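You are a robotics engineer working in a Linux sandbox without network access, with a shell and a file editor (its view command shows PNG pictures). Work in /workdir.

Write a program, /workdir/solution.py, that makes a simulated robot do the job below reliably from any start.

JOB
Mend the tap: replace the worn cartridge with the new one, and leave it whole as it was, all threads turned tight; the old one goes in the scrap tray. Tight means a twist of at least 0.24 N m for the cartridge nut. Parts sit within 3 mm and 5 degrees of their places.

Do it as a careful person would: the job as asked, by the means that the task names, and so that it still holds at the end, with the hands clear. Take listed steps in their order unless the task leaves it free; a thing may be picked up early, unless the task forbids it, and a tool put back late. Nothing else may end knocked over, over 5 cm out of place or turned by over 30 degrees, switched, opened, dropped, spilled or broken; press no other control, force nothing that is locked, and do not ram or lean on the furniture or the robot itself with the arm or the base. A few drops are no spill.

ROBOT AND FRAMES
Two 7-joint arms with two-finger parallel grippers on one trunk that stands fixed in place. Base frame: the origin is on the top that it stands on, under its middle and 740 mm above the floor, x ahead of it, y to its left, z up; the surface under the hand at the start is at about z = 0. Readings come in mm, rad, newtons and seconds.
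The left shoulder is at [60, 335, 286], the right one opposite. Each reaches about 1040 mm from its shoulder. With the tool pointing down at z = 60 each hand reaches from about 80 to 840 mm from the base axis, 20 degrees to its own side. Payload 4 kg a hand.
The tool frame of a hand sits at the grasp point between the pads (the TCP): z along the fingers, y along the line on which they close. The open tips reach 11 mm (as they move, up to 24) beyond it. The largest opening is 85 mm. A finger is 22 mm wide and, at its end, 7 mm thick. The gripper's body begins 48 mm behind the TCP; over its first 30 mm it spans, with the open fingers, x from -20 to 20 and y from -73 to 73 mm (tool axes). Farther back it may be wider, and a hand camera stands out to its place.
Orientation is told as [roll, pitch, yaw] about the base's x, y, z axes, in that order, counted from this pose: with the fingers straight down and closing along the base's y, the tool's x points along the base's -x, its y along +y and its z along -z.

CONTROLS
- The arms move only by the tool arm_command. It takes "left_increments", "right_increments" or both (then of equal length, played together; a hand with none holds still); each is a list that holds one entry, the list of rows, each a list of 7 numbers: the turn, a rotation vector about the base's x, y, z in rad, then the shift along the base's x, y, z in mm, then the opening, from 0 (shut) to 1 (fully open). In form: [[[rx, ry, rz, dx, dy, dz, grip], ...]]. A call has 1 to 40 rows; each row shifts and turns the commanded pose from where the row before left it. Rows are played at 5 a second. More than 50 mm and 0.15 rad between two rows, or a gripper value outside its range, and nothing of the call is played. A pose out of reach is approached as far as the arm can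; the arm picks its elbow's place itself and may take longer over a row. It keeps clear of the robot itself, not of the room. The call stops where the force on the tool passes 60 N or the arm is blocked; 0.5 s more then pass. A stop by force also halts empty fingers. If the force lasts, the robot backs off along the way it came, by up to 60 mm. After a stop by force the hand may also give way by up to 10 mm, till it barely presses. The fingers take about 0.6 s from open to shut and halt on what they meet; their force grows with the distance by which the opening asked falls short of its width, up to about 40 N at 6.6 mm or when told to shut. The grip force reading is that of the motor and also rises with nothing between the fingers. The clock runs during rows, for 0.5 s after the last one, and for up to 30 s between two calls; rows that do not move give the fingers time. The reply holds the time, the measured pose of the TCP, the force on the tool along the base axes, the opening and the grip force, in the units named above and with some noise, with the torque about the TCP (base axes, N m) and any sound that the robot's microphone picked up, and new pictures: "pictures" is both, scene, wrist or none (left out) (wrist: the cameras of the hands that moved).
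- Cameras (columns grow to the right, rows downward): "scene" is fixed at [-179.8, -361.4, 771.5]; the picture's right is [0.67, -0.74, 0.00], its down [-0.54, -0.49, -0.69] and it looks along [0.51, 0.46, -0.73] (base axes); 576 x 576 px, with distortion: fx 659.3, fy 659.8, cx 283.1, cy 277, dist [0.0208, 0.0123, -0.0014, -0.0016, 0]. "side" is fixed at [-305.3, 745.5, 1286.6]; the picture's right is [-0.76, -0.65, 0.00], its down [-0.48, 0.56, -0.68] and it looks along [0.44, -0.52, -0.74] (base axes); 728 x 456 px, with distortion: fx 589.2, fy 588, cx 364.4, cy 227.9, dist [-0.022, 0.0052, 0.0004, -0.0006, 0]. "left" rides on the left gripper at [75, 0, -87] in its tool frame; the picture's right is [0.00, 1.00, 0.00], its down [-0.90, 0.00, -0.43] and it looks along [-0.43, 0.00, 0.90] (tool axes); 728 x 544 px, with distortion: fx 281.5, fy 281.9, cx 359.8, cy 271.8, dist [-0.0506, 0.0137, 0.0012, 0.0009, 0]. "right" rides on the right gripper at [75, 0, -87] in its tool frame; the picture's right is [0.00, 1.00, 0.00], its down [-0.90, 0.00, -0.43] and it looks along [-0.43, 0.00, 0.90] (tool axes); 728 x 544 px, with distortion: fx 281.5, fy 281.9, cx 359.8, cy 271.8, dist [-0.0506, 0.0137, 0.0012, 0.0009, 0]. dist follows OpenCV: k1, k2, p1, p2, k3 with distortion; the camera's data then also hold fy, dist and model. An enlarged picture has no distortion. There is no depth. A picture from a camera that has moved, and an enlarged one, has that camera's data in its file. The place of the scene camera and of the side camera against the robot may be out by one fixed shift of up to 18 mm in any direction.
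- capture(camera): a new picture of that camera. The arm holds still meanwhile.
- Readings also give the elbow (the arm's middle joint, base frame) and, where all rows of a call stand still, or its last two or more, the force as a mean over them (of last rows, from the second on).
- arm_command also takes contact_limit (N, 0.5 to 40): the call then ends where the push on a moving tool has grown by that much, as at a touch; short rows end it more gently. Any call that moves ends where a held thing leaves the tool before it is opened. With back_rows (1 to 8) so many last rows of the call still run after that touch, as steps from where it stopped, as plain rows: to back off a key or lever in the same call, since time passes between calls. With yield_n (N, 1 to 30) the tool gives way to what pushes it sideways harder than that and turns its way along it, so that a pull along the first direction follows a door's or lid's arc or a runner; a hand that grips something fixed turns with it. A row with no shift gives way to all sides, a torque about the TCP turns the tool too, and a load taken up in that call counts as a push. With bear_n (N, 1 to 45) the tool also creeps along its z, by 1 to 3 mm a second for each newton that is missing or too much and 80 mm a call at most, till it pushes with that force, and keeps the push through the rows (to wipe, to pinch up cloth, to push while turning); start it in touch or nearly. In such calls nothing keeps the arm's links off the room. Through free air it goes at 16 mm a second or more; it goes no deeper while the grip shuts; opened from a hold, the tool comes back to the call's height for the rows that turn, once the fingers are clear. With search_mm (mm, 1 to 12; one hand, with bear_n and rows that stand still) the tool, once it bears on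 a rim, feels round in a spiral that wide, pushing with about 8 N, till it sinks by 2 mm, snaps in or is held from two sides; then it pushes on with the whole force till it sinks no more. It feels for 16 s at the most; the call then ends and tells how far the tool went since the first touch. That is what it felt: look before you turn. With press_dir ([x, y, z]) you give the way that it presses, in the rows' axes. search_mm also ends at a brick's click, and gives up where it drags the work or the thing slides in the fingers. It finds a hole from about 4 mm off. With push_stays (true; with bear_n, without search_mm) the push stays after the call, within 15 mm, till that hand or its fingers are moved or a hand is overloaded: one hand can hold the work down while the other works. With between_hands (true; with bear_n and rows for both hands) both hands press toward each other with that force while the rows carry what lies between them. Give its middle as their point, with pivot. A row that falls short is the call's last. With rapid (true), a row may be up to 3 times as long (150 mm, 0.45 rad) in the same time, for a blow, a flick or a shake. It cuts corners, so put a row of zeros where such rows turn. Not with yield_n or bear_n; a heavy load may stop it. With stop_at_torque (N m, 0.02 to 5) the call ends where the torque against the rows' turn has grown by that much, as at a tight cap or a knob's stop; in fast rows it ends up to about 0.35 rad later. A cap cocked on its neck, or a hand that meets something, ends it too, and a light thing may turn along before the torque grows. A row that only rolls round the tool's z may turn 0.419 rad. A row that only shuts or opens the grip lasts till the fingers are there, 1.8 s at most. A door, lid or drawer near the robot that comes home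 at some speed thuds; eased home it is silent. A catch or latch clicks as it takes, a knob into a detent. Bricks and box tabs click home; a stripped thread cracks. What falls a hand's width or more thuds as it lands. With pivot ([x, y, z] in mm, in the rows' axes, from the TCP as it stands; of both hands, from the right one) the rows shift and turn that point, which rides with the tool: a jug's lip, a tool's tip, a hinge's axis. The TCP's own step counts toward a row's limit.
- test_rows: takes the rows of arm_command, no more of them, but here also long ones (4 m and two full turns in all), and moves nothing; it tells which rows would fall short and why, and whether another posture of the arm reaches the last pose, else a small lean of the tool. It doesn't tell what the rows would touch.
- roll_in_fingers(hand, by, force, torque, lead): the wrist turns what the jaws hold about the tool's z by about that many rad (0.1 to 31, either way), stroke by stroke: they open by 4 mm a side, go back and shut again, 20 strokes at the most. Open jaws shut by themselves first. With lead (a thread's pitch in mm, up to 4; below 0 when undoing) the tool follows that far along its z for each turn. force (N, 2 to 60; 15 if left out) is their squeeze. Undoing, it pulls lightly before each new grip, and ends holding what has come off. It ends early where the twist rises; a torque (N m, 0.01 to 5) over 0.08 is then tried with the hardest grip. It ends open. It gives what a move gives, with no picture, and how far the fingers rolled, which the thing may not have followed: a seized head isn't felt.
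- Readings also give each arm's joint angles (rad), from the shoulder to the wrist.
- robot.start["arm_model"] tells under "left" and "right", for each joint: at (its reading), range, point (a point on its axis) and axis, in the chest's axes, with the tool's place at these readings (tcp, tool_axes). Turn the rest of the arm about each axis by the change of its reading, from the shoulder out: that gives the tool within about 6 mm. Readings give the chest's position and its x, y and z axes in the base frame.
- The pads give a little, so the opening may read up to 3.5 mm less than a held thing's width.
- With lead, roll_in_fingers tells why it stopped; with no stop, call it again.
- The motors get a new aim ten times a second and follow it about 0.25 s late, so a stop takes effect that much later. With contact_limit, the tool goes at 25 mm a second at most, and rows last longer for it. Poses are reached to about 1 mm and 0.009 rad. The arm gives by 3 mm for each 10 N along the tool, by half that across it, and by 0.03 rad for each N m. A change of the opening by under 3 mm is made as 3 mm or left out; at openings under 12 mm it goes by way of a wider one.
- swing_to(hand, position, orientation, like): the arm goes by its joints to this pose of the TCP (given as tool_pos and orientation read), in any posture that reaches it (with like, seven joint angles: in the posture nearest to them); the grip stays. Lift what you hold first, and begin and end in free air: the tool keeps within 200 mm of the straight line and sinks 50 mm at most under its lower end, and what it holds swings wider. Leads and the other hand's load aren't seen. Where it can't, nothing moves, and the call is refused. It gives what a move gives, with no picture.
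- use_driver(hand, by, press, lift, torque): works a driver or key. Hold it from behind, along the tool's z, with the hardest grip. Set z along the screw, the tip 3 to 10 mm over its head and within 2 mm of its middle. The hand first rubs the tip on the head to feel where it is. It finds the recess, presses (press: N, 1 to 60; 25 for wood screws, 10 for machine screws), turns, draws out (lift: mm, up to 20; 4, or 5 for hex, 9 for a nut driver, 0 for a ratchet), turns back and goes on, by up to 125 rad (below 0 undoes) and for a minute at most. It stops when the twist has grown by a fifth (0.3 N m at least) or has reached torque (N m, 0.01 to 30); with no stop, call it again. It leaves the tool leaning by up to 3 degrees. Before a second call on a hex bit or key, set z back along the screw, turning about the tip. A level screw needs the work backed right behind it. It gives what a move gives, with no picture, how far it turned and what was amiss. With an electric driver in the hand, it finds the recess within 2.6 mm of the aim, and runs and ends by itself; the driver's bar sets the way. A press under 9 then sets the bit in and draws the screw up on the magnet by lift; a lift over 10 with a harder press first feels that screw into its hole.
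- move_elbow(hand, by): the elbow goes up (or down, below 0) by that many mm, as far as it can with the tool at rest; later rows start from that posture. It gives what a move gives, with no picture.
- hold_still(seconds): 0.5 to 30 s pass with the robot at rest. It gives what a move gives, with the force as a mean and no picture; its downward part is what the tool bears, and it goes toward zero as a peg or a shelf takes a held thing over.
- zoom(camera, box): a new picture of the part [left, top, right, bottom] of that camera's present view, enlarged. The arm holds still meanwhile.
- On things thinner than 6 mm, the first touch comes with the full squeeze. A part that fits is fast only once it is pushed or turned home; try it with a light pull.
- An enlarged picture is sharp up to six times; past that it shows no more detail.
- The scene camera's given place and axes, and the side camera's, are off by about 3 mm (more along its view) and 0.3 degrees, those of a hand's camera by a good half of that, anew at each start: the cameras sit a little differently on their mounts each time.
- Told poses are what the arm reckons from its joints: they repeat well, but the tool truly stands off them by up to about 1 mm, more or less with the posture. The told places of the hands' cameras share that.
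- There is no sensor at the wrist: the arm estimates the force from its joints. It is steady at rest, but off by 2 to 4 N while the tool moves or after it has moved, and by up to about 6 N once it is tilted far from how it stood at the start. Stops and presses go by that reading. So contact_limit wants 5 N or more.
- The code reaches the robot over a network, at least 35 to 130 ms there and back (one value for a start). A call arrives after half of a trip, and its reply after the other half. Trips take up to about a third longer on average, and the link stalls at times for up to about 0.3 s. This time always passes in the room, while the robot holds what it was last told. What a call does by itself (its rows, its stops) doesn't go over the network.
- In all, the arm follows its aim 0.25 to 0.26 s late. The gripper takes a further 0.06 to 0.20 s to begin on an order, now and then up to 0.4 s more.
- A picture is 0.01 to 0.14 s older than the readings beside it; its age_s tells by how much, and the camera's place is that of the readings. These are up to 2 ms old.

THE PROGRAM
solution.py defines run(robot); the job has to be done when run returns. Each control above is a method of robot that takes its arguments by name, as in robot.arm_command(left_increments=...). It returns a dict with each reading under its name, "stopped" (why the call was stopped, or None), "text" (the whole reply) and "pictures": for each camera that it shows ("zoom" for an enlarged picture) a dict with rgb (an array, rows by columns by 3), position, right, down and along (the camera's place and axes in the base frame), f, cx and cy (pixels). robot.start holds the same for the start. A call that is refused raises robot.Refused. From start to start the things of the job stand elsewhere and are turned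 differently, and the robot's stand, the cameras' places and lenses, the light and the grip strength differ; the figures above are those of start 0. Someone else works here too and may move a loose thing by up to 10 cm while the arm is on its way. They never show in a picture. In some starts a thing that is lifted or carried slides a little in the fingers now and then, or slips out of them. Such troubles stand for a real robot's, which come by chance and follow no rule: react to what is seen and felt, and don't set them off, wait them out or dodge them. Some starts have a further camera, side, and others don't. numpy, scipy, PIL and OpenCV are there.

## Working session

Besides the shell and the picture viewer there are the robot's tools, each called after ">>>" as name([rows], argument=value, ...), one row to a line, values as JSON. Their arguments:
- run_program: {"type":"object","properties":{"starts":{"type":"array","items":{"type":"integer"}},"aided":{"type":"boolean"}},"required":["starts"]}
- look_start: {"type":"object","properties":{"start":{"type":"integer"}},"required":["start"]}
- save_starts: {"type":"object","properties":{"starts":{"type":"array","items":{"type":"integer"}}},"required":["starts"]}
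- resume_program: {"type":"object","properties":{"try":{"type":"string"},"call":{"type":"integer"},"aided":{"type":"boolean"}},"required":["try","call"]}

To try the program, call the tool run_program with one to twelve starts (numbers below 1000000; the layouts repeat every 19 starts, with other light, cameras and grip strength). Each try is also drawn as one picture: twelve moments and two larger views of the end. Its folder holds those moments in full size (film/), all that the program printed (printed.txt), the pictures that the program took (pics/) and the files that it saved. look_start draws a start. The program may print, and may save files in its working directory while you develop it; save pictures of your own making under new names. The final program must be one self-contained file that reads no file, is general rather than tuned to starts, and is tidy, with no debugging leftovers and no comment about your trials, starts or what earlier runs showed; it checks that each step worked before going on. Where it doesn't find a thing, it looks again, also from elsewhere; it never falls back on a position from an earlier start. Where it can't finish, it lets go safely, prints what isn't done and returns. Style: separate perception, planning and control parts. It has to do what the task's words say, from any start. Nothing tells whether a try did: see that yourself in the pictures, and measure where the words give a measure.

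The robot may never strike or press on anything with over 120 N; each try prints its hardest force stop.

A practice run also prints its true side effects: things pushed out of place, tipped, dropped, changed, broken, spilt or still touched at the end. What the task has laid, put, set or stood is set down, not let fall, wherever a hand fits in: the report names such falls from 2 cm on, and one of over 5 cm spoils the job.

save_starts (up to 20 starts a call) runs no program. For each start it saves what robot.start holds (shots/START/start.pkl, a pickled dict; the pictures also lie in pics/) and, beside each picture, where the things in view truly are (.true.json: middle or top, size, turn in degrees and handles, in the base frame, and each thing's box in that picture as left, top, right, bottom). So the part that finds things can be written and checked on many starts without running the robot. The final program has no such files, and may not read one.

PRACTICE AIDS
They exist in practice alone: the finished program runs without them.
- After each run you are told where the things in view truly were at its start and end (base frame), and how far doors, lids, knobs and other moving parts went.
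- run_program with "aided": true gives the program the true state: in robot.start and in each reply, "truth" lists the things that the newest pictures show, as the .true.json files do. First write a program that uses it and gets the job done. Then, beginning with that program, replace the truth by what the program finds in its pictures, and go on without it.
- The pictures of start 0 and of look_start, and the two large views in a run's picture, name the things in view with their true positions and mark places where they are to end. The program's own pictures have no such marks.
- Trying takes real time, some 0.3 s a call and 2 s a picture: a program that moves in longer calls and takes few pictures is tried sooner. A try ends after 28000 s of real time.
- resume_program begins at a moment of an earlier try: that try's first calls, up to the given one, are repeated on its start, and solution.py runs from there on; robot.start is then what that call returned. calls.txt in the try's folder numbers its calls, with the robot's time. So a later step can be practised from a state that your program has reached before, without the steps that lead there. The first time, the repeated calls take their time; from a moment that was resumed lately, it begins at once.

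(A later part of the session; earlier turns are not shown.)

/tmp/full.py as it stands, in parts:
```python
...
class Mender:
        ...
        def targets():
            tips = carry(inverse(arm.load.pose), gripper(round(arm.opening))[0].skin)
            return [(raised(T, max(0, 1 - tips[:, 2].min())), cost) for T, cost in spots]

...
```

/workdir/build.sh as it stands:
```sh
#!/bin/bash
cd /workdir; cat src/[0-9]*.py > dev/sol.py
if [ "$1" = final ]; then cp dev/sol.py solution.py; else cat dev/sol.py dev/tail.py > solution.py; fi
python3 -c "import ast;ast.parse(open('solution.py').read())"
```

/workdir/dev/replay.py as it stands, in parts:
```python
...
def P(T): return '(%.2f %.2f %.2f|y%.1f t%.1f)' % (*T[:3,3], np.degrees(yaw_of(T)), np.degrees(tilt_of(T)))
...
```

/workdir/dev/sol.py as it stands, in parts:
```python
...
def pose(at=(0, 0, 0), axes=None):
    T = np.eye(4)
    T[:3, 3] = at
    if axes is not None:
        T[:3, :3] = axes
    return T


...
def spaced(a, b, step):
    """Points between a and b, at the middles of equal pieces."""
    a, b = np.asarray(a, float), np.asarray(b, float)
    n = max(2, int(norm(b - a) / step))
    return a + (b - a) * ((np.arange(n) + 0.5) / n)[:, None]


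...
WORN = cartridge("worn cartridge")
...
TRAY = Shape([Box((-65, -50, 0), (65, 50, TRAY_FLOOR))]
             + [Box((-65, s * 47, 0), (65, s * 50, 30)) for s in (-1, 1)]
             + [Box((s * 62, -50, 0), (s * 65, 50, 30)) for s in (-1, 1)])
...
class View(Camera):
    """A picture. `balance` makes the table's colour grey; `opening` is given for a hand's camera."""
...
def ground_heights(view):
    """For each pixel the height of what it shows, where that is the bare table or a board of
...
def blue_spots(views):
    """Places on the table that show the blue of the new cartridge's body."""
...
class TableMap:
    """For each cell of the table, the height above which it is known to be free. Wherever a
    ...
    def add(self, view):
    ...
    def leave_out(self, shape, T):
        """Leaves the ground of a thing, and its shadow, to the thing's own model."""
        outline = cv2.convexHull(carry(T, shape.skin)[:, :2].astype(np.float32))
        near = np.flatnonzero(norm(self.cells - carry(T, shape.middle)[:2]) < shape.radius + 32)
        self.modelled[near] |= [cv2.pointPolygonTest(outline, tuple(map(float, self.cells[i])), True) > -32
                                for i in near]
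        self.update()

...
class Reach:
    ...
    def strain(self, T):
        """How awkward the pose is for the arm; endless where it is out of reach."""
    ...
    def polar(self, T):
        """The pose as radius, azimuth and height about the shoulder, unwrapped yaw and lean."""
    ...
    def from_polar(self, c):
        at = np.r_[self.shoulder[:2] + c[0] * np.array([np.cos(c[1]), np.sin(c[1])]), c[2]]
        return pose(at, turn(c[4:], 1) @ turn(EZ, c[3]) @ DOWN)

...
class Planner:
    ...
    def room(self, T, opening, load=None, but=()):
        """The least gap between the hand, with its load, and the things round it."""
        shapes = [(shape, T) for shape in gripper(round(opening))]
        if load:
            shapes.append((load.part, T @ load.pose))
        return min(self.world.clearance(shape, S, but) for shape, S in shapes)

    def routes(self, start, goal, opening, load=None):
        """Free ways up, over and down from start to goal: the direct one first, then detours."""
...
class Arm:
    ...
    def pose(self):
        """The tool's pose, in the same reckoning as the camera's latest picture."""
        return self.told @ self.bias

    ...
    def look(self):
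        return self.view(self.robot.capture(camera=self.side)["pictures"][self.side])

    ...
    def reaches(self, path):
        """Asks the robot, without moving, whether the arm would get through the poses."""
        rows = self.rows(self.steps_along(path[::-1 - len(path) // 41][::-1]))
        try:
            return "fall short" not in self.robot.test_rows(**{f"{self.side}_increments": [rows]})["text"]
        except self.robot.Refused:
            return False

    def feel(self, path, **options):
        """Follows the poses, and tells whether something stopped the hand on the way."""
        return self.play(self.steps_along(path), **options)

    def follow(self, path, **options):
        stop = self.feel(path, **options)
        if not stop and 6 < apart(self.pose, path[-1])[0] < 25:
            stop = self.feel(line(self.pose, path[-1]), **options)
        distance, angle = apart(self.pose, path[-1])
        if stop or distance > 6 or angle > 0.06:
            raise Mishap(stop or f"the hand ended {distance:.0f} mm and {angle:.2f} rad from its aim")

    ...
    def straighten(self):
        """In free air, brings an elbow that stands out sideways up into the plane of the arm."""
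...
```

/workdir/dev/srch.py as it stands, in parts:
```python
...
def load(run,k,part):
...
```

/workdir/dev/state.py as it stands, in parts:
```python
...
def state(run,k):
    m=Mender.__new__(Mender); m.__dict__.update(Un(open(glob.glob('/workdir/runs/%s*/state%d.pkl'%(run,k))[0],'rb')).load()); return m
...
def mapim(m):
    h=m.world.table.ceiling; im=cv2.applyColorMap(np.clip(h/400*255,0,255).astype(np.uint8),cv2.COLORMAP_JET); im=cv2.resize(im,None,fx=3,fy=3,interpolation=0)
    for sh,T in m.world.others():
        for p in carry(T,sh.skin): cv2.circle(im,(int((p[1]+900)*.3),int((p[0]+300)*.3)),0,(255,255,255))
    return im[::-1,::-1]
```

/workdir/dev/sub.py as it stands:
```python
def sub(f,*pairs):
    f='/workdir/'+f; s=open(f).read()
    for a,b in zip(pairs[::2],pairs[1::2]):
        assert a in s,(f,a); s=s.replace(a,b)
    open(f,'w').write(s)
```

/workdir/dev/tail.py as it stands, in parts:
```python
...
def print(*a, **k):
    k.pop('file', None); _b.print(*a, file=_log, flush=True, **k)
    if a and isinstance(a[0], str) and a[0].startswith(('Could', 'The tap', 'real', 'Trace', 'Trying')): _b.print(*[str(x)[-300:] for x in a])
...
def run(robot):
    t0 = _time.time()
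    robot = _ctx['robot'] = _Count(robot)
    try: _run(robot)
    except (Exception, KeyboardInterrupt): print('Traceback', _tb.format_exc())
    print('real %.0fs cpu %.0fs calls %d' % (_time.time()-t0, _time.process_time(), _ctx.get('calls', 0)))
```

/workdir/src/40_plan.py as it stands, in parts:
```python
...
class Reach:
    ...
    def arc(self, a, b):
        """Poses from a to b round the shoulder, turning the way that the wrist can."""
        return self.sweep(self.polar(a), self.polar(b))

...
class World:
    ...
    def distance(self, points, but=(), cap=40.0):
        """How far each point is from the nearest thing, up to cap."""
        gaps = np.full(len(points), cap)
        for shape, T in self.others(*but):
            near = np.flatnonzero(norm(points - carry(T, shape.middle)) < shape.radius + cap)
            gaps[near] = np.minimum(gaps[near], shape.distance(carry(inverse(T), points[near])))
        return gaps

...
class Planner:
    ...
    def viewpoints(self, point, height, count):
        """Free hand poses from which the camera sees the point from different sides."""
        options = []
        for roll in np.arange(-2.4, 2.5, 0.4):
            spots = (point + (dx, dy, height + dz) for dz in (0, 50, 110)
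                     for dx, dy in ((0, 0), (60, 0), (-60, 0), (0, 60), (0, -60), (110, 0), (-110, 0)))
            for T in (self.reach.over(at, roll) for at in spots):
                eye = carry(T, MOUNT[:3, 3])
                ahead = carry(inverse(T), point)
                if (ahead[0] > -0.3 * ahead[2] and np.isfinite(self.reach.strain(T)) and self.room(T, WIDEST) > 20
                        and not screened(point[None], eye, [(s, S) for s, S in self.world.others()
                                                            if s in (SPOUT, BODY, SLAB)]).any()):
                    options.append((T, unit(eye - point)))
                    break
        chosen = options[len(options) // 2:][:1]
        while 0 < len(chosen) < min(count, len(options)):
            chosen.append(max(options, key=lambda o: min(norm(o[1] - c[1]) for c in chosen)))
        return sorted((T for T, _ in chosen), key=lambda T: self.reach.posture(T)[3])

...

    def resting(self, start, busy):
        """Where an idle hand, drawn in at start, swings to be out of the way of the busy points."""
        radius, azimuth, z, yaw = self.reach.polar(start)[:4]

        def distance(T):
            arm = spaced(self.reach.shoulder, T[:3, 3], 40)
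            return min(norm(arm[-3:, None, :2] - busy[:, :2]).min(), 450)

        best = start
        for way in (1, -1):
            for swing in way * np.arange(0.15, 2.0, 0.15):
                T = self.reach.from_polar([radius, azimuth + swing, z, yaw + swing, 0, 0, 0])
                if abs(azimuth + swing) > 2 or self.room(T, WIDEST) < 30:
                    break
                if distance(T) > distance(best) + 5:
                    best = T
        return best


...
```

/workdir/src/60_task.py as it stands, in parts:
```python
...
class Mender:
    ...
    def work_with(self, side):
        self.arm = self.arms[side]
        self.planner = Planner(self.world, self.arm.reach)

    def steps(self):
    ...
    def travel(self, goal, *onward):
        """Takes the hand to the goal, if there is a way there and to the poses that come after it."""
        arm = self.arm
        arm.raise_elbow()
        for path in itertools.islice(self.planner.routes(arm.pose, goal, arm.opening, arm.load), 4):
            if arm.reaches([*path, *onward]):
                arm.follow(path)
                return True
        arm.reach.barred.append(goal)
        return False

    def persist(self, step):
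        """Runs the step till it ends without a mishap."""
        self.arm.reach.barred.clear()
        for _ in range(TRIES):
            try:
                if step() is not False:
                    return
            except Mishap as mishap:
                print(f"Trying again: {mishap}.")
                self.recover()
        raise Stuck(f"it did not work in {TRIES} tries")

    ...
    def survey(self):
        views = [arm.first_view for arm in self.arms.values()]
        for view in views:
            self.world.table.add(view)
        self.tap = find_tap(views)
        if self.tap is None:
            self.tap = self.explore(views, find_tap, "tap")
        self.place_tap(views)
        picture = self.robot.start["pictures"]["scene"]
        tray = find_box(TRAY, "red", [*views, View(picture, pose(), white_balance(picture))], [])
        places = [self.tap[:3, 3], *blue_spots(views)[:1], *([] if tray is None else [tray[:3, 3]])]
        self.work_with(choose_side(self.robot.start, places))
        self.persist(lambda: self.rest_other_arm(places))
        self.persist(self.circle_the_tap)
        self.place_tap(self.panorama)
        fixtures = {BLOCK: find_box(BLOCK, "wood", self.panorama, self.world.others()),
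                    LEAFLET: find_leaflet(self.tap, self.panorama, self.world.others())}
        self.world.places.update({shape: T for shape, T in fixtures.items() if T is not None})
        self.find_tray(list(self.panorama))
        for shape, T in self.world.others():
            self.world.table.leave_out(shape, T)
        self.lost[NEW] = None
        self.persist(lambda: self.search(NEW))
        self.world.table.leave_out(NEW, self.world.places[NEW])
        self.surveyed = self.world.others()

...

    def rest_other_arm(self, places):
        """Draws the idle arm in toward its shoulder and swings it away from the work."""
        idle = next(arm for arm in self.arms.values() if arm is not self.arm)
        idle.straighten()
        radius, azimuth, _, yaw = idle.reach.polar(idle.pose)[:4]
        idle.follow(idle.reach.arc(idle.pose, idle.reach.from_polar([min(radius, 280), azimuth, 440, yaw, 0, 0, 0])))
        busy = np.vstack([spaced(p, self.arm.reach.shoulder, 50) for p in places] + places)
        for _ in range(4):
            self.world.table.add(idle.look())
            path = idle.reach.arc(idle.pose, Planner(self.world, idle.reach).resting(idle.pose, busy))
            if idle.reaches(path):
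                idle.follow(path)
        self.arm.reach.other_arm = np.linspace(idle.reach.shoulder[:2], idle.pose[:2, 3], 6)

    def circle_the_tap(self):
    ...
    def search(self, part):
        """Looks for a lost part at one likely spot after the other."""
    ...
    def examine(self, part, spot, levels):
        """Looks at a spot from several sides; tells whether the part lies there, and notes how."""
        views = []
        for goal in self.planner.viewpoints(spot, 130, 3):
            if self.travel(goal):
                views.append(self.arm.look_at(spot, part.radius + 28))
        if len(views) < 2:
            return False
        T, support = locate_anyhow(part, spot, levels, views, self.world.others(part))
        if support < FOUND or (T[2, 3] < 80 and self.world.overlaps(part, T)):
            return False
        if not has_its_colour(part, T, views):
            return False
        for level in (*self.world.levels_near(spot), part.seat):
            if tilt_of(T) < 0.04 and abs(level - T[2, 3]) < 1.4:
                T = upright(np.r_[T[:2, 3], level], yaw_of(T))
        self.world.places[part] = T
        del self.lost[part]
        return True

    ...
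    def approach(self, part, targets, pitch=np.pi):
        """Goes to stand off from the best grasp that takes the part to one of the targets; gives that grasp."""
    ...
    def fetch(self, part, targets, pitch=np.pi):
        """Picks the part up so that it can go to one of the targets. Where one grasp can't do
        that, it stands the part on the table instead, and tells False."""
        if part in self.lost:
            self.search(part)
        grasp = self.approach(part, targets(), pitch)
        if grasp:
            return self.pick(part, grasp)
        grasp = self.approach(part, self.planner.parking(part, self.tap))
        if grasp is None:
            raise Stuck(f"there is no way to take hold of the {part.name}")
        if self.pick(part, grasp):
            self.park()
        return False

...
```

View /workdir/m.png

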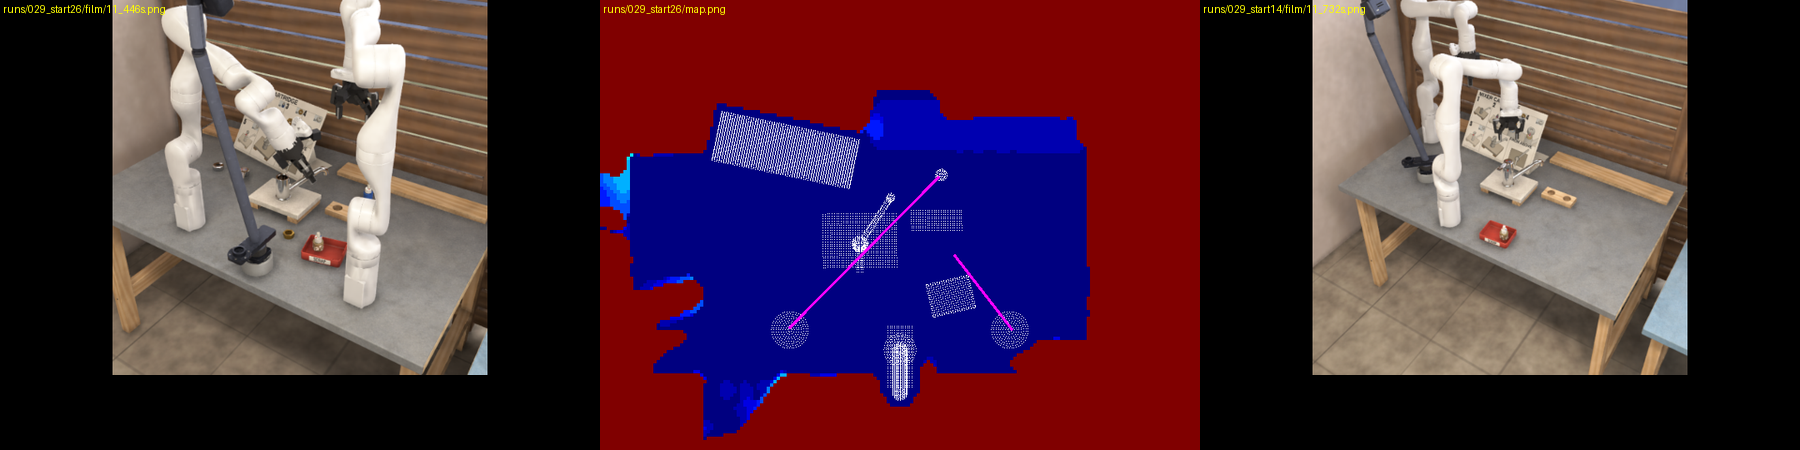

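```bash
cd /workdir; head -40 runs/029_start26/log.txt | cut -c1-260; cat > /tmp/t.py <<'E'
import sys; sys.path[:0]=['/workdir/dev']
from state import *
m=state('029_start26',0)
idle=m.arms['right']; pl=Planner(m.world,idle.reach)
print(P(idle.pose))
r,az,z,yaw=idle.reach.polar(idle.pose)[:4]
for way in (1,-1):
  for sw in way*np.arange(0.15,2.6,.15):
    T=idle.reach.from_polar([r,az+sw,z,yaw+sw,0,0,0]); print('%.2f'%(az+sw), P(T), '%.0f'%pl.room(T,85), '%.1f'%idle.reach.strain(T))
E
python3 /tmp/t.py
```

```text
    t4 r arm_ {} (283.79 -164.86 439.52|y0.0 t0.0) w85.0 F[-0.5 -1.   1.2] q[ 0.23 -0.08 -0.36  1.5  -0.03  1.71  2.55]  
    t6 r arm_ {} (284.15 -164.61 439.36|y-0.1 t0.0) w85.0 F[-0.7 -1.2  1.5] q[ 0.23 -0.07 -0.36  1.5  -0.03  1.71  2.55]  
    t7 r arm_ {} (283.75 -164.62 439.29|y-0.0 t0.0) w85.0 F[-0.8 -1.1  1.2] q[ 0.23 -0.07 -0.36  1.5  -0.03  1.71  2.55]  
    t8 r arm_ {} (283.76 -164.62 439.39|y-0.0 t0.0) w85.0 F[-1.  -1.   1.5] q[ 0.23 -0.07 -0.36  1.5  -0.03  1.71  2.55]  
    t9 r arm_ {} (283.75 -164.62 439.39|y-0.0 t0.0) w85.0 F[-0.8 -1.   1.2] q[ 0.23 -0.07 -0.36  1.5  -0.03  1.71  2.55]  
    t9 l arm_ {} (307.28 214.86 423.11|y0.2 t0.1) w85.0 F[ 0.3  0.2 -0.6] q[ 1.37 -0.17  0.77  1.59  0.12  1.67  2.54]  
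    t11 l arm_ {} (318.58 120.40 350.01|y2.6 t0.0) w85.0 F[ 1.2  0.9 -0.4] q[ 1.37  0.05  0.74  1.68 -0.03  1.42  2.47]  
    t11 l arm_ {} (318.78 120.20 329.91|y2.6 t0.0) w85.0 F[0.8 0.6 0.8] q[ 1.36  0.06  0.74  1.74 -0.04  1.36  2.48]  
    t14 l arm_ {} (320.20 119.35 330.44|y71.7 t0.4) w85.0 F[1.6 1.3 0.8] q[ 1.36  0.07  0.74  1.73 -0.04  1.37  1.27]  
    t17 l arm_ {} (319.62 118.45 329.36|y140.4 t0.0) w85.0 F[0.5 2.  2.5] q[ 1.49  0.06  0.87  1.74 -0.05  1.36  0.09]  
    t19 l arm_ {} (319.34 118.61 329.73|y-150.8 t0.0) w85.0 F[0.  0.4 1. ] q[ 1.59  0.07  0.99  1.74 -0.06  1.36 -1.1 ]  
    t22 l arm_ {} (319.21 120.37 330.09|y-82.3 t0.0) w85.0 F[-0.3  1.7  1.1] q[ 1.71  0.07  1.12  1.75 -0.07  1.36 -2.28]  
    t24 l arm_ {} (319.19 120.18 225.20|y-88.3 t0.2) w85.0 F[1.6 0.6 1.3] q[ 1.54  0.24  1.05  1.99 -0.24  1.04 -1.99]  
    t26 l arm_ {} (319.48 120.89 225.86|y-174.1 t0.2) w85.0 F[0.5 1.3 1.7] q[ 1.31  0.18  0.74  1.99 -0.14  1.02 -0.6 ]  
    t29 l arm_ {} (320.81 120.89 223.75|y94.6 t0.2) w85.0 F[-0.2 -0.1  2.5] q[ 1.11  0.17  0.5   1.99 -0.09  1.01  0.93]  
    t32 l arm_ {} (318.82 121.91 224.65|y8.4 t0.3) w85.0 F[ 0.5 -1.4  0.6] q[ 0.95  0.16  0.32  1.98 -0.05  1.01  2.39]  
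  calibrate 9 [-1.06 -2.52  1.95] [ 0.01 -0.07 -0.05] [318.13 120.24] 0.20
    t33 l arm_ {} (318.15 120.95 224.81|y8.7 t0.0) w85.0 F[ 0.2 -1.6  0.6] q[ 0.95  0.16  0.32  1.98 -0.06  1.01  2.38]  
    t38 l arm_ {} (517.52 -115.62 146.21|y-2.0 t0.2) w85.0 F[ 0.2 -0.6  0.8] q[ 0.86  0.93  0.23  0.92 -0.18  1.31  2.5 ]  
    t44 l arm_ {} (519.77 -116.22 144.23|y135.2 t0.0) w85.0 F[0.3 0.8 0.6] q[ 1.04  0.99  0.74  0.93 -0.61  1.4   0.32]  
    t50 l arm_ {} (519.36 -116.40 144.74|y-110.2 t0.0) w85.0 F[-0.1  0.8  0. ] q[ 1.13  1.07  1.05  0.94 -0.88  1.5  -1.57]  
  #1 anyhow NEW (525.29 -123.90 -0.61|y134.0 t0.0) s=0.63  [1.2s]
  survey ('left', '(318.13 120.24 0.00|y0.4 t0.0)', {'SPOUT': '(318.13 120.24 0.00|y-33.6 t0.0)', 'BLOCK': '(389.31 -109.95 0.00|y0.3 t0.0)', 'LEAFLET': '(526.43 358.37 0.00|y-101.7 t0.0)', 'TRAY': '(161.63 -152.45 -0.00|y103.0 t0.0)', 'NEW': '(525.29 -123.90 
== step 0 done (find the tap, the tray and the new cartridge) call 48 t=50
  parking (83, [(418, 380, 1.2), (418, 440, 1.5), (418, 320, 1.5)]) [0.2s]
  grasp ('LEVER', ('w45 p0 c0.0', '(318.13 120.24 170.79|y172.9 t0.0)')) [0.2s]
    t56 l move {'by': 300} (518.06 -115.52 145.25|y-110.3 t0.0) w85.0 F[ 0.  -0.2  1.6] q[ 0.87  0.93  0.26  0.92 -0.21  1.31 -1.87]  ['left hand out of reach, approached as far as the arm can: row 1']
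    t60 l arm_ {} (318.62 121.23 230.15|y173.0 t0.3) w85.0 F[ 1.5 -0.9  1.3] q[ 0.67  0.15 -0.01  1.96  0.01  1.03 -0.57]  
    t61 l arm_ {} (318.82 121.03 230.05|y173.0 t0.4) w61.2 F[ 1.7 -1.   1.3] q[ 0.67  0.16 -0.01  1.96  0.01  1.03 -0.57]  
  #2 standing LEVER (318.32 120.62 144.00|y0.7 t0.0) s=0.69  [0.8s]
    t65 l arm_ {} (318.12 121.35 202.96|y173.3 t0.4) w61.2 F[0.6 0.4 1.8] q[ 0.66  0.19 -0.01  2.02 -0.01  0.93 -0.55]  
    t67 l arm_ {'contact_limit': 9} (318.12 120.55 170.95|y173.2 t0.0) w61.2 F[ 0.5 -0.9  3.1] q[ 0.67  0.25 -0.01  2.07  0.01  0.82 -0.56]  
    t70 l arm_ {} (318.22 120.75 171.45|y173.2 t0.1) w44.5 F[ 0.4 -0.5  3.5] q[ 0.67  0.24 -0.01  2.07  0.01  0.82 -0.57]  
    t73 l arm_ {} (318.32 119.95 231.35|y173.2 t0.1) w44.5 F[-0.1 -0.1 -0.7] q[ 0.67  0.15 -0.02  1.96  0.01  1.03 -0.56]  ['heard: pop']
  #3 held LEVER (319.02 120.01 204.42|y0.9 t0.0) s=0.64 moved [ 0.79 -0.06 -1.23] [-0.   -0.2  -0.25] [0.4s]
  parking (83, [(418, 380, 1.2), (418, 440, 1.5), (418, 320, 1.5)]) [0.3s]
    t78 l arm_ {} (416.53 379.13 85.73|y-157.7 t0.4) w44.5 F[ 1.7 -0.1  1.5] q[ 0.06  0.47  0.26  2.11 -0.21  0.57 -0.04]  
    t81 l arm_ {} (417.73 380.02 38.13|y-157.6 t0.5) w44.5 F[ 1.4 -1.1  0.2] q[-0.    0.59  0.19  2.15 -0.27  0.42  0.02]  
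  #4 held LEVER (418.40 380.78 12.64|y29.2 t0.0) s=0.74 moved [ 0.18 -0.04 -0.18] [-0.01 -0.25  0.84] [0.6s]
    t83 l arm_ {} (416.53 379.54 38.27|y-157.3 t0.4) w44.5 F[ 1.3 -1.9  1. ] q[ 0.    0.59  0.2   2.15 -0.27  0.41  0.01]  
(283.75 -164.62 439.39|y-0.0 t180.0)
0.80 (255.78 -133.34 439.39|y8.6 t180.0) 40 0.2
0.95 (223.45 -106.58 439.39|y17.2 t180.0) 40 0.2
1.10 (187.48 -84.96 439.39|y25.8 t180.0) 40 0.2
1.25 (148.69 -68.96 439.39|y34.3 t180.0) 40 0.2
1.40 (107.94 -58.94 439.39|y42.9 t180.0) 40 0.2
1.55 (66.15 -55.11 439.39|y51.5 t180.0) 40 0.2
1.70 (24.26 -57.58 439.39|y60.1 t180.0) -321 0.2
1.85 (-16.80 -66.27 439.39|y68.7 t180.0) -472 0.2
2.00 (-56.09 -81.01 439.39|y77.3 t180.0) -472 0.2
2.15 (-92.74 -101.45 439.39|y85.9 t180.0) -472 0.2
2.30 (-125.92 -127.13 439.39|y94.5 t180.0) -472 0.2
2.45 (-154.89 -157.49 439.39|y103.1 t180.0) -472 0.2
2.60 (-179.00 -191.84 439.39|y111.7 t180.0) -472 0.2
2.75 (-197.71 -229.40 439.39|y120.3 t180.0) -472 0.2
2.90 (-210.59 -269.34 439.39|y128.9 t180.0) -472 0.2
3.05 (-217.37 -310.76 439.39|y137.5 t180.0) -472 0.2
3.20 (-217.87 -352.72 439.39|y146.1 t180.0) -472 0.2
0.50 (306.73 -199.73 439.39|y-8.6 t180.0) 40 0.2
0.35 (324.21 -237.88 439.39|y-17.2 t180.0) 40 0.2
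0.20 (335.79 -278.22 439.39|y-25.8 t180.0) 40 0.2
0.05 (341.21 -319.83 439.39|y-34.4 t180.0) 40 0.2
-0.10 (340.35 -361.79 439.39|y-43.0 t180.0) 40 0.2
-0.25 (333.23 -403.14 439.39|y-51.6 t180.0) 40 0.2
-0.40 (320.01 -442.97 439.39|y-60.2 t180.0) 40 0.2
-0.55 (300.99 -480.38 439.39|y-68.8 t180.0) 40 0.2
-0.70 (276.59 -514.52 439.39|y-77.4 t180.0) -366 0.2
-0.85 (247.37 -544.64 439.39|y-86.0 t180.0) -435 0.2
-1.00 (213.97 -570.04 439.39|y-94.6 t180.0) -472 0.2
-1.15 (177.15 -590.17 439.39|y-103.2 t180.0) -472 0.2
-1.30 (137.73 -604.58 439.39|y-111.8 t180.0) -472 0.2
-1.45 (96.61 -612.93 439.39|y-120.4 t180.0) -472 0.2
-1.60 (54.70 -615.04 439.39|y-128.9 t180.0) -472 0.2
-1.75 (12.94 -610.87 439.39|y-137.5 t180.0) -472 0.2
-1.90 (-27.72 -600.50 439.39|y-146.1 t180.0) -472 0.2
```

```bash
cd /workdir; ls runs/029_start26/pics | head -12; cat > /tmp/t.py <<'E'
import sys,json; sys.path[:0]=['/workdir/dev']
from state import *
from PIL import Image
m=state('029_start26',0)
idle=m.arms['right']
t=TableMap()
for a in m.arms.values(): t.add(a.first_view)
fs=sorted(glob.glob('runs/029_start26/pics/*right.png'))
print(fs)
for f in fs[1:3]:
    j=json.load(open(f[:-4]+'.json')); j['rgb']=np.array(Image.open(f).convert('RGB'))
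    v=View(j,pose(),idle.balance,85); t.add(v)
m.world.table=t
im=mapim(m)
g=ground_heights(v)
vis=np.clip(v.rgb,0,255).astype(np.uint8)[...,::-1].copy(); vis[g==0]=vis[g==0]//2+np.array([0,100,0],np.uint8)
cv2.imwrite('m.png',np.hstack([cv2.resize(im,(725,544)),vis]))
for n in range(19):
    s=pickle.load(open('shots/%d/start.pkl'%n,'rb')); print(n,s['left_tool_pos'],s['right_tool_pos'],np.round(s['left_orientation'],1),np.round(s['right_orientation'],1))
E
python3 /tmp/t.py
```

```text
000_left.json
000_left.png
000_right.json
000_right.png
000_scene.json
000_scene.png
000_side.json
000_side.png
002_right.json
002_right.png
006_right.json
006_right.png
['runs/029_start26/pics/000_right.png', 'runs/029_start26/pics/002_right.png', 'runs/029_start26/pics/006_right.png', 'runs/029_start26/pics/009_right.png', 'runs/029_start26/pics/012_right.png']
0 [418.2, 192.0, 359.5] [353.7, -129.3, 414.2] [-0. -0.  0.] [0. 0. 0.]
1 [293.2, 236.1, 426.9] [366.3, -84.6, 385.4] [-0.  0.  0.] [0. 0. 0.]
2 [431.0, 331.0, 394.0] [367.8, -79.0, 374.6] [0. 0. 0.] [0. 0. 0.]
3 [540.4, -57.7, 310.3] [343.4, -524.6, 359.7] [0. 0. 0.] [0. 0. 0.]
4 [540.1, 60.1, 352.2] [364.0, -281.4, 385.7] [0. 0. 0.] [0. 0. 0.]
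5 [335.7, 169.0, 385.1] [351.1, -135.5, 433.0] [0. 0. 0.] [0. 0. 0.]
6 [311.3, 210.6, 407.3] [365.2, -90.5, 386.2] [-0. -0. -0.] [-0.  0.  0.]
7 [336.0, 169.9, 391.6] [431.9, -158.7, 363.1] [ 0. -0.  0.] [0. 0. 0.]
8 [291.8, 237.8, 427.8] [375.2, -30.8, 309.8] [-0. -0.  0.] [0. 0. 0.]
9 [460.1, 17.8, 367.8] [367.9, -399.7, 430.5] [-0.  0.  0.] [0. 0. 0.]
10 [379.0, 538.5, 397.5] [376.5, 1.9, 337.8] [0. 0. 0.] [ 0.  0. -0.]
11 [415.1, 197.2, 342.0] [357.8, -115.6, 389.0] [ 0.  0. -0.] [0. 0. 0.]
12 [380.0, 498.3, 420.8] [375.6, 20.6, 310.8] [0. 0. 0.] [ 0. -0.  0.]
13 [318.4, 200.3, 403.2] [360.1, -109.6, 391.0] [0. 0. 0.] [0. 0. 0.]
14 [369.7, -70.8, 424.0] [317.9, -331.3, 386.3] [0. 0. 0.] [0. 0. 0.]
15 [460.1, 289.7, 347.3] [453.2, -80.8, 372.5] [ 0. -0.  0.] [-0. -0.  0.]
16 [361.7, 104.0, 396.3] [327.2, -186.1, 406.5] [-0.  0.  0.] [ 0. -0.  0.]
17 [541.1, 41.6, 346.7] [369.4, -273.8, 344.5] [ 0.  0. -0.] [ 0.  0. -0.]
18 [369.3, -71.9, 425.3] [352.9, -468.3, 366.3] [0. 0. 0.] [ 0. -0. -0.]
```

View /workdir/m.png

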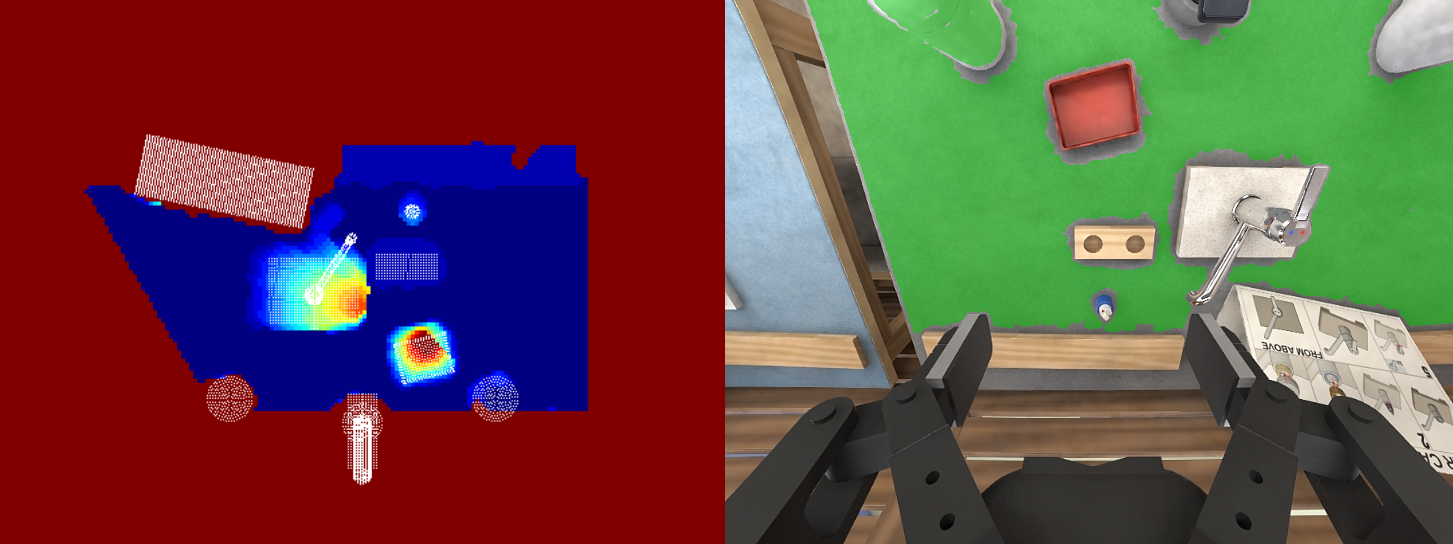

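```bash
cd /workdir; cat > /tmp/e.py <<'E'
import sys; sys.path[:0]=['/workdir/dev']
from sub import sub
sub('src/60_task.py',
'''        self.arm = self.arms[side]
        self.planner''','''        self.arm = self.arms[side]
        self.idle = next(arm for arm in self.arms.values() if arm is not self.arm)
        self.planner''',
'''        places = [self.tap[:3, 3], *blue_spots(views)[:1], *([] if tray is None else [tray[:3, 3]])]
        self.work_with''','''        places = [self.tap[:3, 3], *blue_spots(views)[:1]]
        if tray is not None:
            places.append(tray[:3, 3])
            self.world.table.leave_out(TRAY, tray)
        self.work_with''',
'''        self.persist(lambda: self.rest_other_arm(places))''','''        self.persist(lambda: self.rest_idle_arm(places))''',
'''    def rest_other_arm(self, places):
        """Draws the idle arm in toward its shoulder and swings it away from the work."""
        idle = next(arm for arm in self.arms.values() if arm is not self.arm)
        idle.straighten()
        radius, azimuth, _, yaw = idle.reach.polar(idle.pose)[:4]
        idle.follow(idle.reach.arc(idle.pose, idle.reach.from_polar([min(radius, 280), azimuth, 440, yaw, 0, 0, 0])))
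        busy = np.vstack([spaced(p, self.arm.reach.shoulder, 50) for p in places] + places)
        for _ in range(4):
            self.world.table.add(idle.look())
            path = idle.reach.arc(idle.pose, Planner(self.world, idle.reach).resting(idle.pose, busy))
            if idle.reaches(path):
                idle.follow(path)
        self.arm.reach.other_arm = np.linspace(idle.reach.shoulder[:2], idle.pose[:2, 3], 6)
''','''    def rest_idle_arm(self, places):
        """Draws the idle arm in toward its shoulder and swings it away from the work as far as it sees room."""
        idle = self.idle
        idle.straighten()
        radius, azimuth, _, yaw = idle.reach.polar(idle.pose)[:4]
        idle.follow(idle.reach.arc(idle.pose, idle.reach.from_polar([min(radius, 280), azimuth, 440, yaw, 0, 0, 0])))
        for _ in range(4):
            self.world.table.add(idle.look())
            self.make_way(*places, gain=5)
''',
'''    def persist(self, step):''','''    def make_way(self, *places, gain=40):
        """Swings the idle arm away from the tap and the places, where that gains it so many mm."""
        idle, places = self.idle, [self.tap[:3, 3], *places]
        busy = np.vstack([spaced(p, self.arm.reach.shoulder, 50) for p in places] + places)
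        for goal in Planner(self.world, idle.reach).restings(idle.pose, busy, gain)[:4]:
            path = idle.reach.arc(idle.pose, goal)
            if idle.reaches(path):
                idle.feel(path)
                break
        self.arm.reach.other_arm = np.linspace(idle.reach.shoulder[:2], idle.pose[:2, 3], 6)

    def persist(self, step):''',
'''        views = []
        for goal in self.planner.viewpoints(spot, 130, 3):''','''        views = []
        self.make_way(spot)
        for goal in self.planner.viewpoints(spot, 130, 3):''',
'''            self.search(part)
        grasp = self.approach(part, targets(), pitch)''','''            self.search(part)
        self.make_way(*(self.world.places[thing][:3, 3] for thing in ((part, TRAY) if part is WORN else (part,))))
        grasp = self.approach(part, targets(), pitch)''')
sub('src/40_plan.py',
'''    def resting(self, start, busy):
        """Where an idle hand, drawn in at start, swings to be out of the way of the busy points."""
''','''    def restings(self, start, busy, gain):
        """Where an idle hand at start can swing to be farther from the busy points by `gain`, the farthest first."""
''',
'''        best = start
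        for way in (1, -1):''','''        options = []
        for way in (1, -1):''',
'''                if distance(T) > distance(best) + 5:
                    best = T
        return best
''','''                if distance(T) > distance(start) + gain:
                    options.append((5 * abs(swing) - distance(T), T))
        return [T for _, T in sorted(options, key=lambda option: option[0])]
''')
E
python3 /tmp/e.py; grep -n "resting\|other_arm" src/*.py dev/*.py | grep -v "^dev/sol"
```

```text
src/40_plan.py:40:    in `other_arm` and from the `barred` poses, which it has turned out not to reach."""
src/40_plan.py:48:        self.other_arm, self.barred = np.zeros((0, 2)), []
src/40_plan.py:68:        if np.any(norm(self.other_arm - backed(T, 170)[:2, 3]) < 170) or any(alike(T, B, 12, 0.25) for B in self.barred):
src/40_plan.py:138:    def resting_places(self, middle):
src/40_plan.py:331:    def restings(self, start, busy, gain):
src/60_task.py:60:        for goal in Planner(self.world, idle.reach).restings(idle.pose, busy, gain)[:4]:
src/60_task.py:65:        self.arm.reach.other_arm = np.linspace(idle.reach.shoulder[:2], idle.pose[:2, 3], 6)
src/60_task.py:244:        places, pairs = self.world.resting_places(self.tap[:3, 3]), []
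```

```bash
cd /workdir; cat > /tmp/e.py <<'E'
import sys; sys.path[:0]=['/workdir/dev']
from sub import sub
sub('src/60_task.py',
'''        for path in itertools.islice(self.planner.routes(arm.pose, goal, arm.opening, arm.load), 4):''',
'''        for path in self.planner.routes(arm.pose, goal, arm.opening, arm.load):''')
sub('dev/tail.py',
'''    print('real %.0fs cpu %.0fs calls %d' % (_time.time()-t0, _time.process_time(), _ctx.get('calls', 0)))''',
'''    import resource
    print('real %.0fs cpu %.0fs calls %d mem %d MB' % (_time.time()-t0, _time.process_time(), _ctx.get('calls', 0), resource.getrusage(resource.RUSAGE_SELF).ru_maxrss / 1024))''')
E
python3 /tmp/e.py; ./build.sh; free -m; ps aux --sort=-rss | head -5
```

```text
               total        used        free      shared  buff/cache   available
Mem:            3984         369        3091          13         755        3615
Swap:              0           0           0
USER       PID %CPU %MEM    VSZ   RSS TTY      STAT START   TIME COMMAND
root         1  0.4  0.3  66260 13876 ?        S<Ll 13:44   2:02 /process_api --firecracker-init --addr 0.0.0.0:2024 --max-ws-buffer-size 32768 --block-local-connections --log-vsock-port 5002 --control-vsock-port 5001 --listen-vsock-port 2024 --tcp-readiness-only --auth-required
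agent    24193  0.0  0.1   7112  4212 ?        R    21:17   0:00 ps aux --sort=-rss
agent      445  0.0  0.0   6092  3548 ?        Ss   13:44   0:00 bash /dev/fd/3
```

>>> run_program(starts=[26,27,15,19,28,24])

```text
start 26: the program ran to its end; ended at 468 s after 312 calls; force stops 0; side effects: none; picture: runs/030_start26/film.png
truly, at the start (base frame, mm): new cartridge middle [526.0, -124.0, 34.0], turned 44.0 degrees; dome cover middle [320.0, 120.0, 134.0], turned -90.0 degrees; tap lever middle [289.0, 120.0, 160.0], turned -90.0 degrees; scrap top [163.0, -150.0, 4.0], turned -78.0 degrees; scrap tray middle [163.0, -150.0, 15.0], turned -78.0 degrees
truly, at the end (base frame, mm): new cartridge middle [320.0, 120.0, 121.0], turned -91.0 degrees; cartridge nut middle [320.0, 120.0, 130.0], turned -103.0 degrees; dome cover middle [320.0, 120.0, 134.0], turned -91.0 degrees; tap lever middle [289.0, 121.0, 160.0], turned -92.0 degrees; worn cartridge middle [162.0, -153.0, 38.0], turned -120.0 degrees; scrap top [163.0, -150.0, 4.0], turned -78.0 degrees; scrap tray middle [163.0, -150.0, 15.0], turned -78.0 degrees; leaflet middle [624.0, 337.0, 133.0], turned -102.0 degrees
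The tap is mended.
real 743s cpu 30s calls 233 mem 451 MB

start 27: the program ran to its end; ended at 567 s after 345 calls; force stops 0; side effects: none; picture: runs/030_start27/film.png
truly, at the start (base frame, mm): new cartridge middle [250.0, -147.0, 17.0], turned -138.0 degrees; dome cover middle [240.0, 71.0, 134.0], turned -135.0 degrees; tap lever middle [218.0, 93.0, 160.0], turned -135.0 degrees; scrap top [84.0, 164.0, 4.0], turned -114.0 degrees; leaflet middle [623.0, -31.0, 133.0], turned -141.0 degrees
truly, at the end (base frame, mm): new cartridge middle [241.0, 71.0, 121.0], turned -138.0 degrees; dome cover middle [240.0, 71.0, 134.0], turned -127.0 degrees; tap lever middle [218.0, 93.0, 160.0], turned -135.0 degrees; worn cartridge middle [82.0, 165.0, 38.0], turned -71.0 degrees; scrap top [84.0, 164.0, 4.0], turned -114.0 degrees; scrap tray middle [84.0, 164.0, 15.0], turned -114.0 degrees; leaflet middle [623.0, -31.0, 133.0], turned -141.0 degrees
The tap is mended.
real 909s cpu 42s calls 254 mem 456 MB

start 15: the program ran to its end; ended at 541 s after 338 calls; force stops 0; side effects: none; picture: runs/030_start15/film.png
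truly, at the start (base frame, mm): new cartridge middle [230.0, -42.0, 34.0], turned 134.0 degrees; dome cover middle [320.0, 120.0, 134.0], turned -90.0 degrees; tap lever middle [289.0, 120.0, 160.0], turned -90.0 degrees; scrap top [112.0, -113.0, 4.0], turned -75.0 degrees; leaflet middle [581.0, 312.0, 133.0], turned -93.0 degrees; pine offcut middle [660.0, -240.0, 10.0], turned -91.0 degrees
truly, at the end (base frame, mm): new cartridge middle [320.0, 120.0, 121.0], turned -89.0 degrees; dome cover middle [320.0, 120.0, 134.0], turned -96.0 degrees; tap lever middle [289.0, 120.0, 160.0], turned -90.0 degrees; worn cartridge middle [111.0, -114.0, 38.0], turned -117.0 degrees; scrap top [112.0, -113.0, 4.0], turned -75.0 degrees; leaflet middle [581.0, 312.0, 133.0], turned -93.0 degrees; scrap tray middle [112.0, -113.0, 15.0], turned -75.0 degrees
Trying again: it does not show how the cartridge nut sits in the fingers.
Could not set it aside: the cartridge nut has slipped out of the fingers.
The tap is mended.
real 866s cpu 35s calls 251 mem 449 MB

start 19: the program ran to its end; ended at 505 s after 344 calls; force stops 0; side effects: none; picture: runs/030_start19/film.png
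truly, at the start (base frame, mm): new cartridge middle [424.0, -115.0, 34.0], turned 140.0 degrees; dome cover middle [320.0, 20.0, 134.0], turned -90.0 degrees; tap lever middle [289.0, 20.0, 160.0], turned -90.0 degrees; scrap top [146.0, -55.0, 4.0], turned -48.0 degrees; pine offcut middle [660.0, -340.0, 10.0], turned -91.0 degrees
truly, at the end (base frame, mm): new cartridge middle [320.0, 20.0, 121.0], turned -90.0 degrees; cartridge nut middle [320.0, 20.0, 130.0], turned -116.0 degrees; dome cover middle [320.0, 20.0, 134.0], turned -90.0 degrees; tap lever middle [289.0, 20.0, 160.0], turned -90.0 degrees; worn cartridge middle [146.0, -55.0, 38.0], turned -96.0 degrees; scrap top [146.0, -55.0, 4.0], turned -48.0 degrees; scrap tray middle [146.0, -55.0, 15.0], turned -48.0 degrees; leaflet middle [658.0, 216.0, 133.0], turned -86.0 degrees
Trying again: the new cartridge stopped 3.7 mm short of its seat.
The tap is mended.
real 809s cpu 32s calls 258 mem 453 MB

start 28: the program ran to its end; ended at 496 s after 349 calls; force stops 0; side effects: none; picture: runs/030_start28/film.png
truly, at the start (base frame, mm): new cartridge middle [217.0, -106.0, 34.0], turned -130.0 degrees; dome cover middle [320.0, -80.0, 134.0], turned -90.0 degrees; tap lever middle [289.0, -80.0, 160.0], turned -90.0 degrees; scrap top [69.0, -157.0, 4.0], turned -101.0 degrees; leaflet middle [632.0, 102.0, 133.0], turned -99.0 degrees
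truly, at the end (base frame, mm): new cartridge middle [320.0, -80.0, 121.0], turned -88.0 degrees; cartridge nut middle [320.0, -80.0, 130.0], turned -113.0 degrees; dome cover middle [320.0, -80.0, 134.0], turned -91.0 degrees; tap lever middle [289.0, -80.0, 160.0], turned -90.0 degrees; worn cartridge middle [70.0, -158.0, 38.0], turned -103.0 degrees; scrap top [69.0, -157.0, 4.0], turned -101.0 degrees; scrap tray middle [69.0, -157.0, 15.0], turned -101.0 degrees; leaflet middle [632.0, 102.0, 133.0], turned -99.0 degrees
Trying again: the new cartridge stopped 30.2 mm short of its seat.
The tap is mended.
real 824s cpu 37s calls 259 mem 459 MB

start 24: the program ran to its end; ended at 462 s after 307 calls; force stops 0; side effects: none; picture: runs/030_start24/film.png
truly, at the start (base frame, mm): new cartridge middle [339.0, -117.0, 34.0], turned 54.0 degrees; dome cover middle [320.0, 20.0, 134.0], turned -90.0 degrees; tap lever middle [289.0, 20.0, 160.0], turned -90.0 degrees; scrap top [149.0, -21.0, 4.0], turned -72.0 degrees; leaflet middle [575.0, 222.0, 133.0], turned -98.0 degrees
truly, at the end (base frame, mm): new cartridge middle [321.0, 20.0, 121.0], turned -91.0 degrees; dome cover middle [320.0, 20.0, 134.0], turned -91.0 degrees; tap lever middle [289.0, 20.0, 160.0], turned -90.0 degrees; worn cartridge middle [149.0, -20.0, 38.0], turned -118.0 degrees; scrap top [149.0, -21.0, 4.0], turned -72.0 degrees; scrap tray middle [149.0, -21.0, 15.0], turned -72.0 degrees; leaflet middle [575.0, 222.0, 133.0], turned -98.0 degrees
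The tap is mended.
real 725s cpu 32s calls 230 mem 458 MB
```

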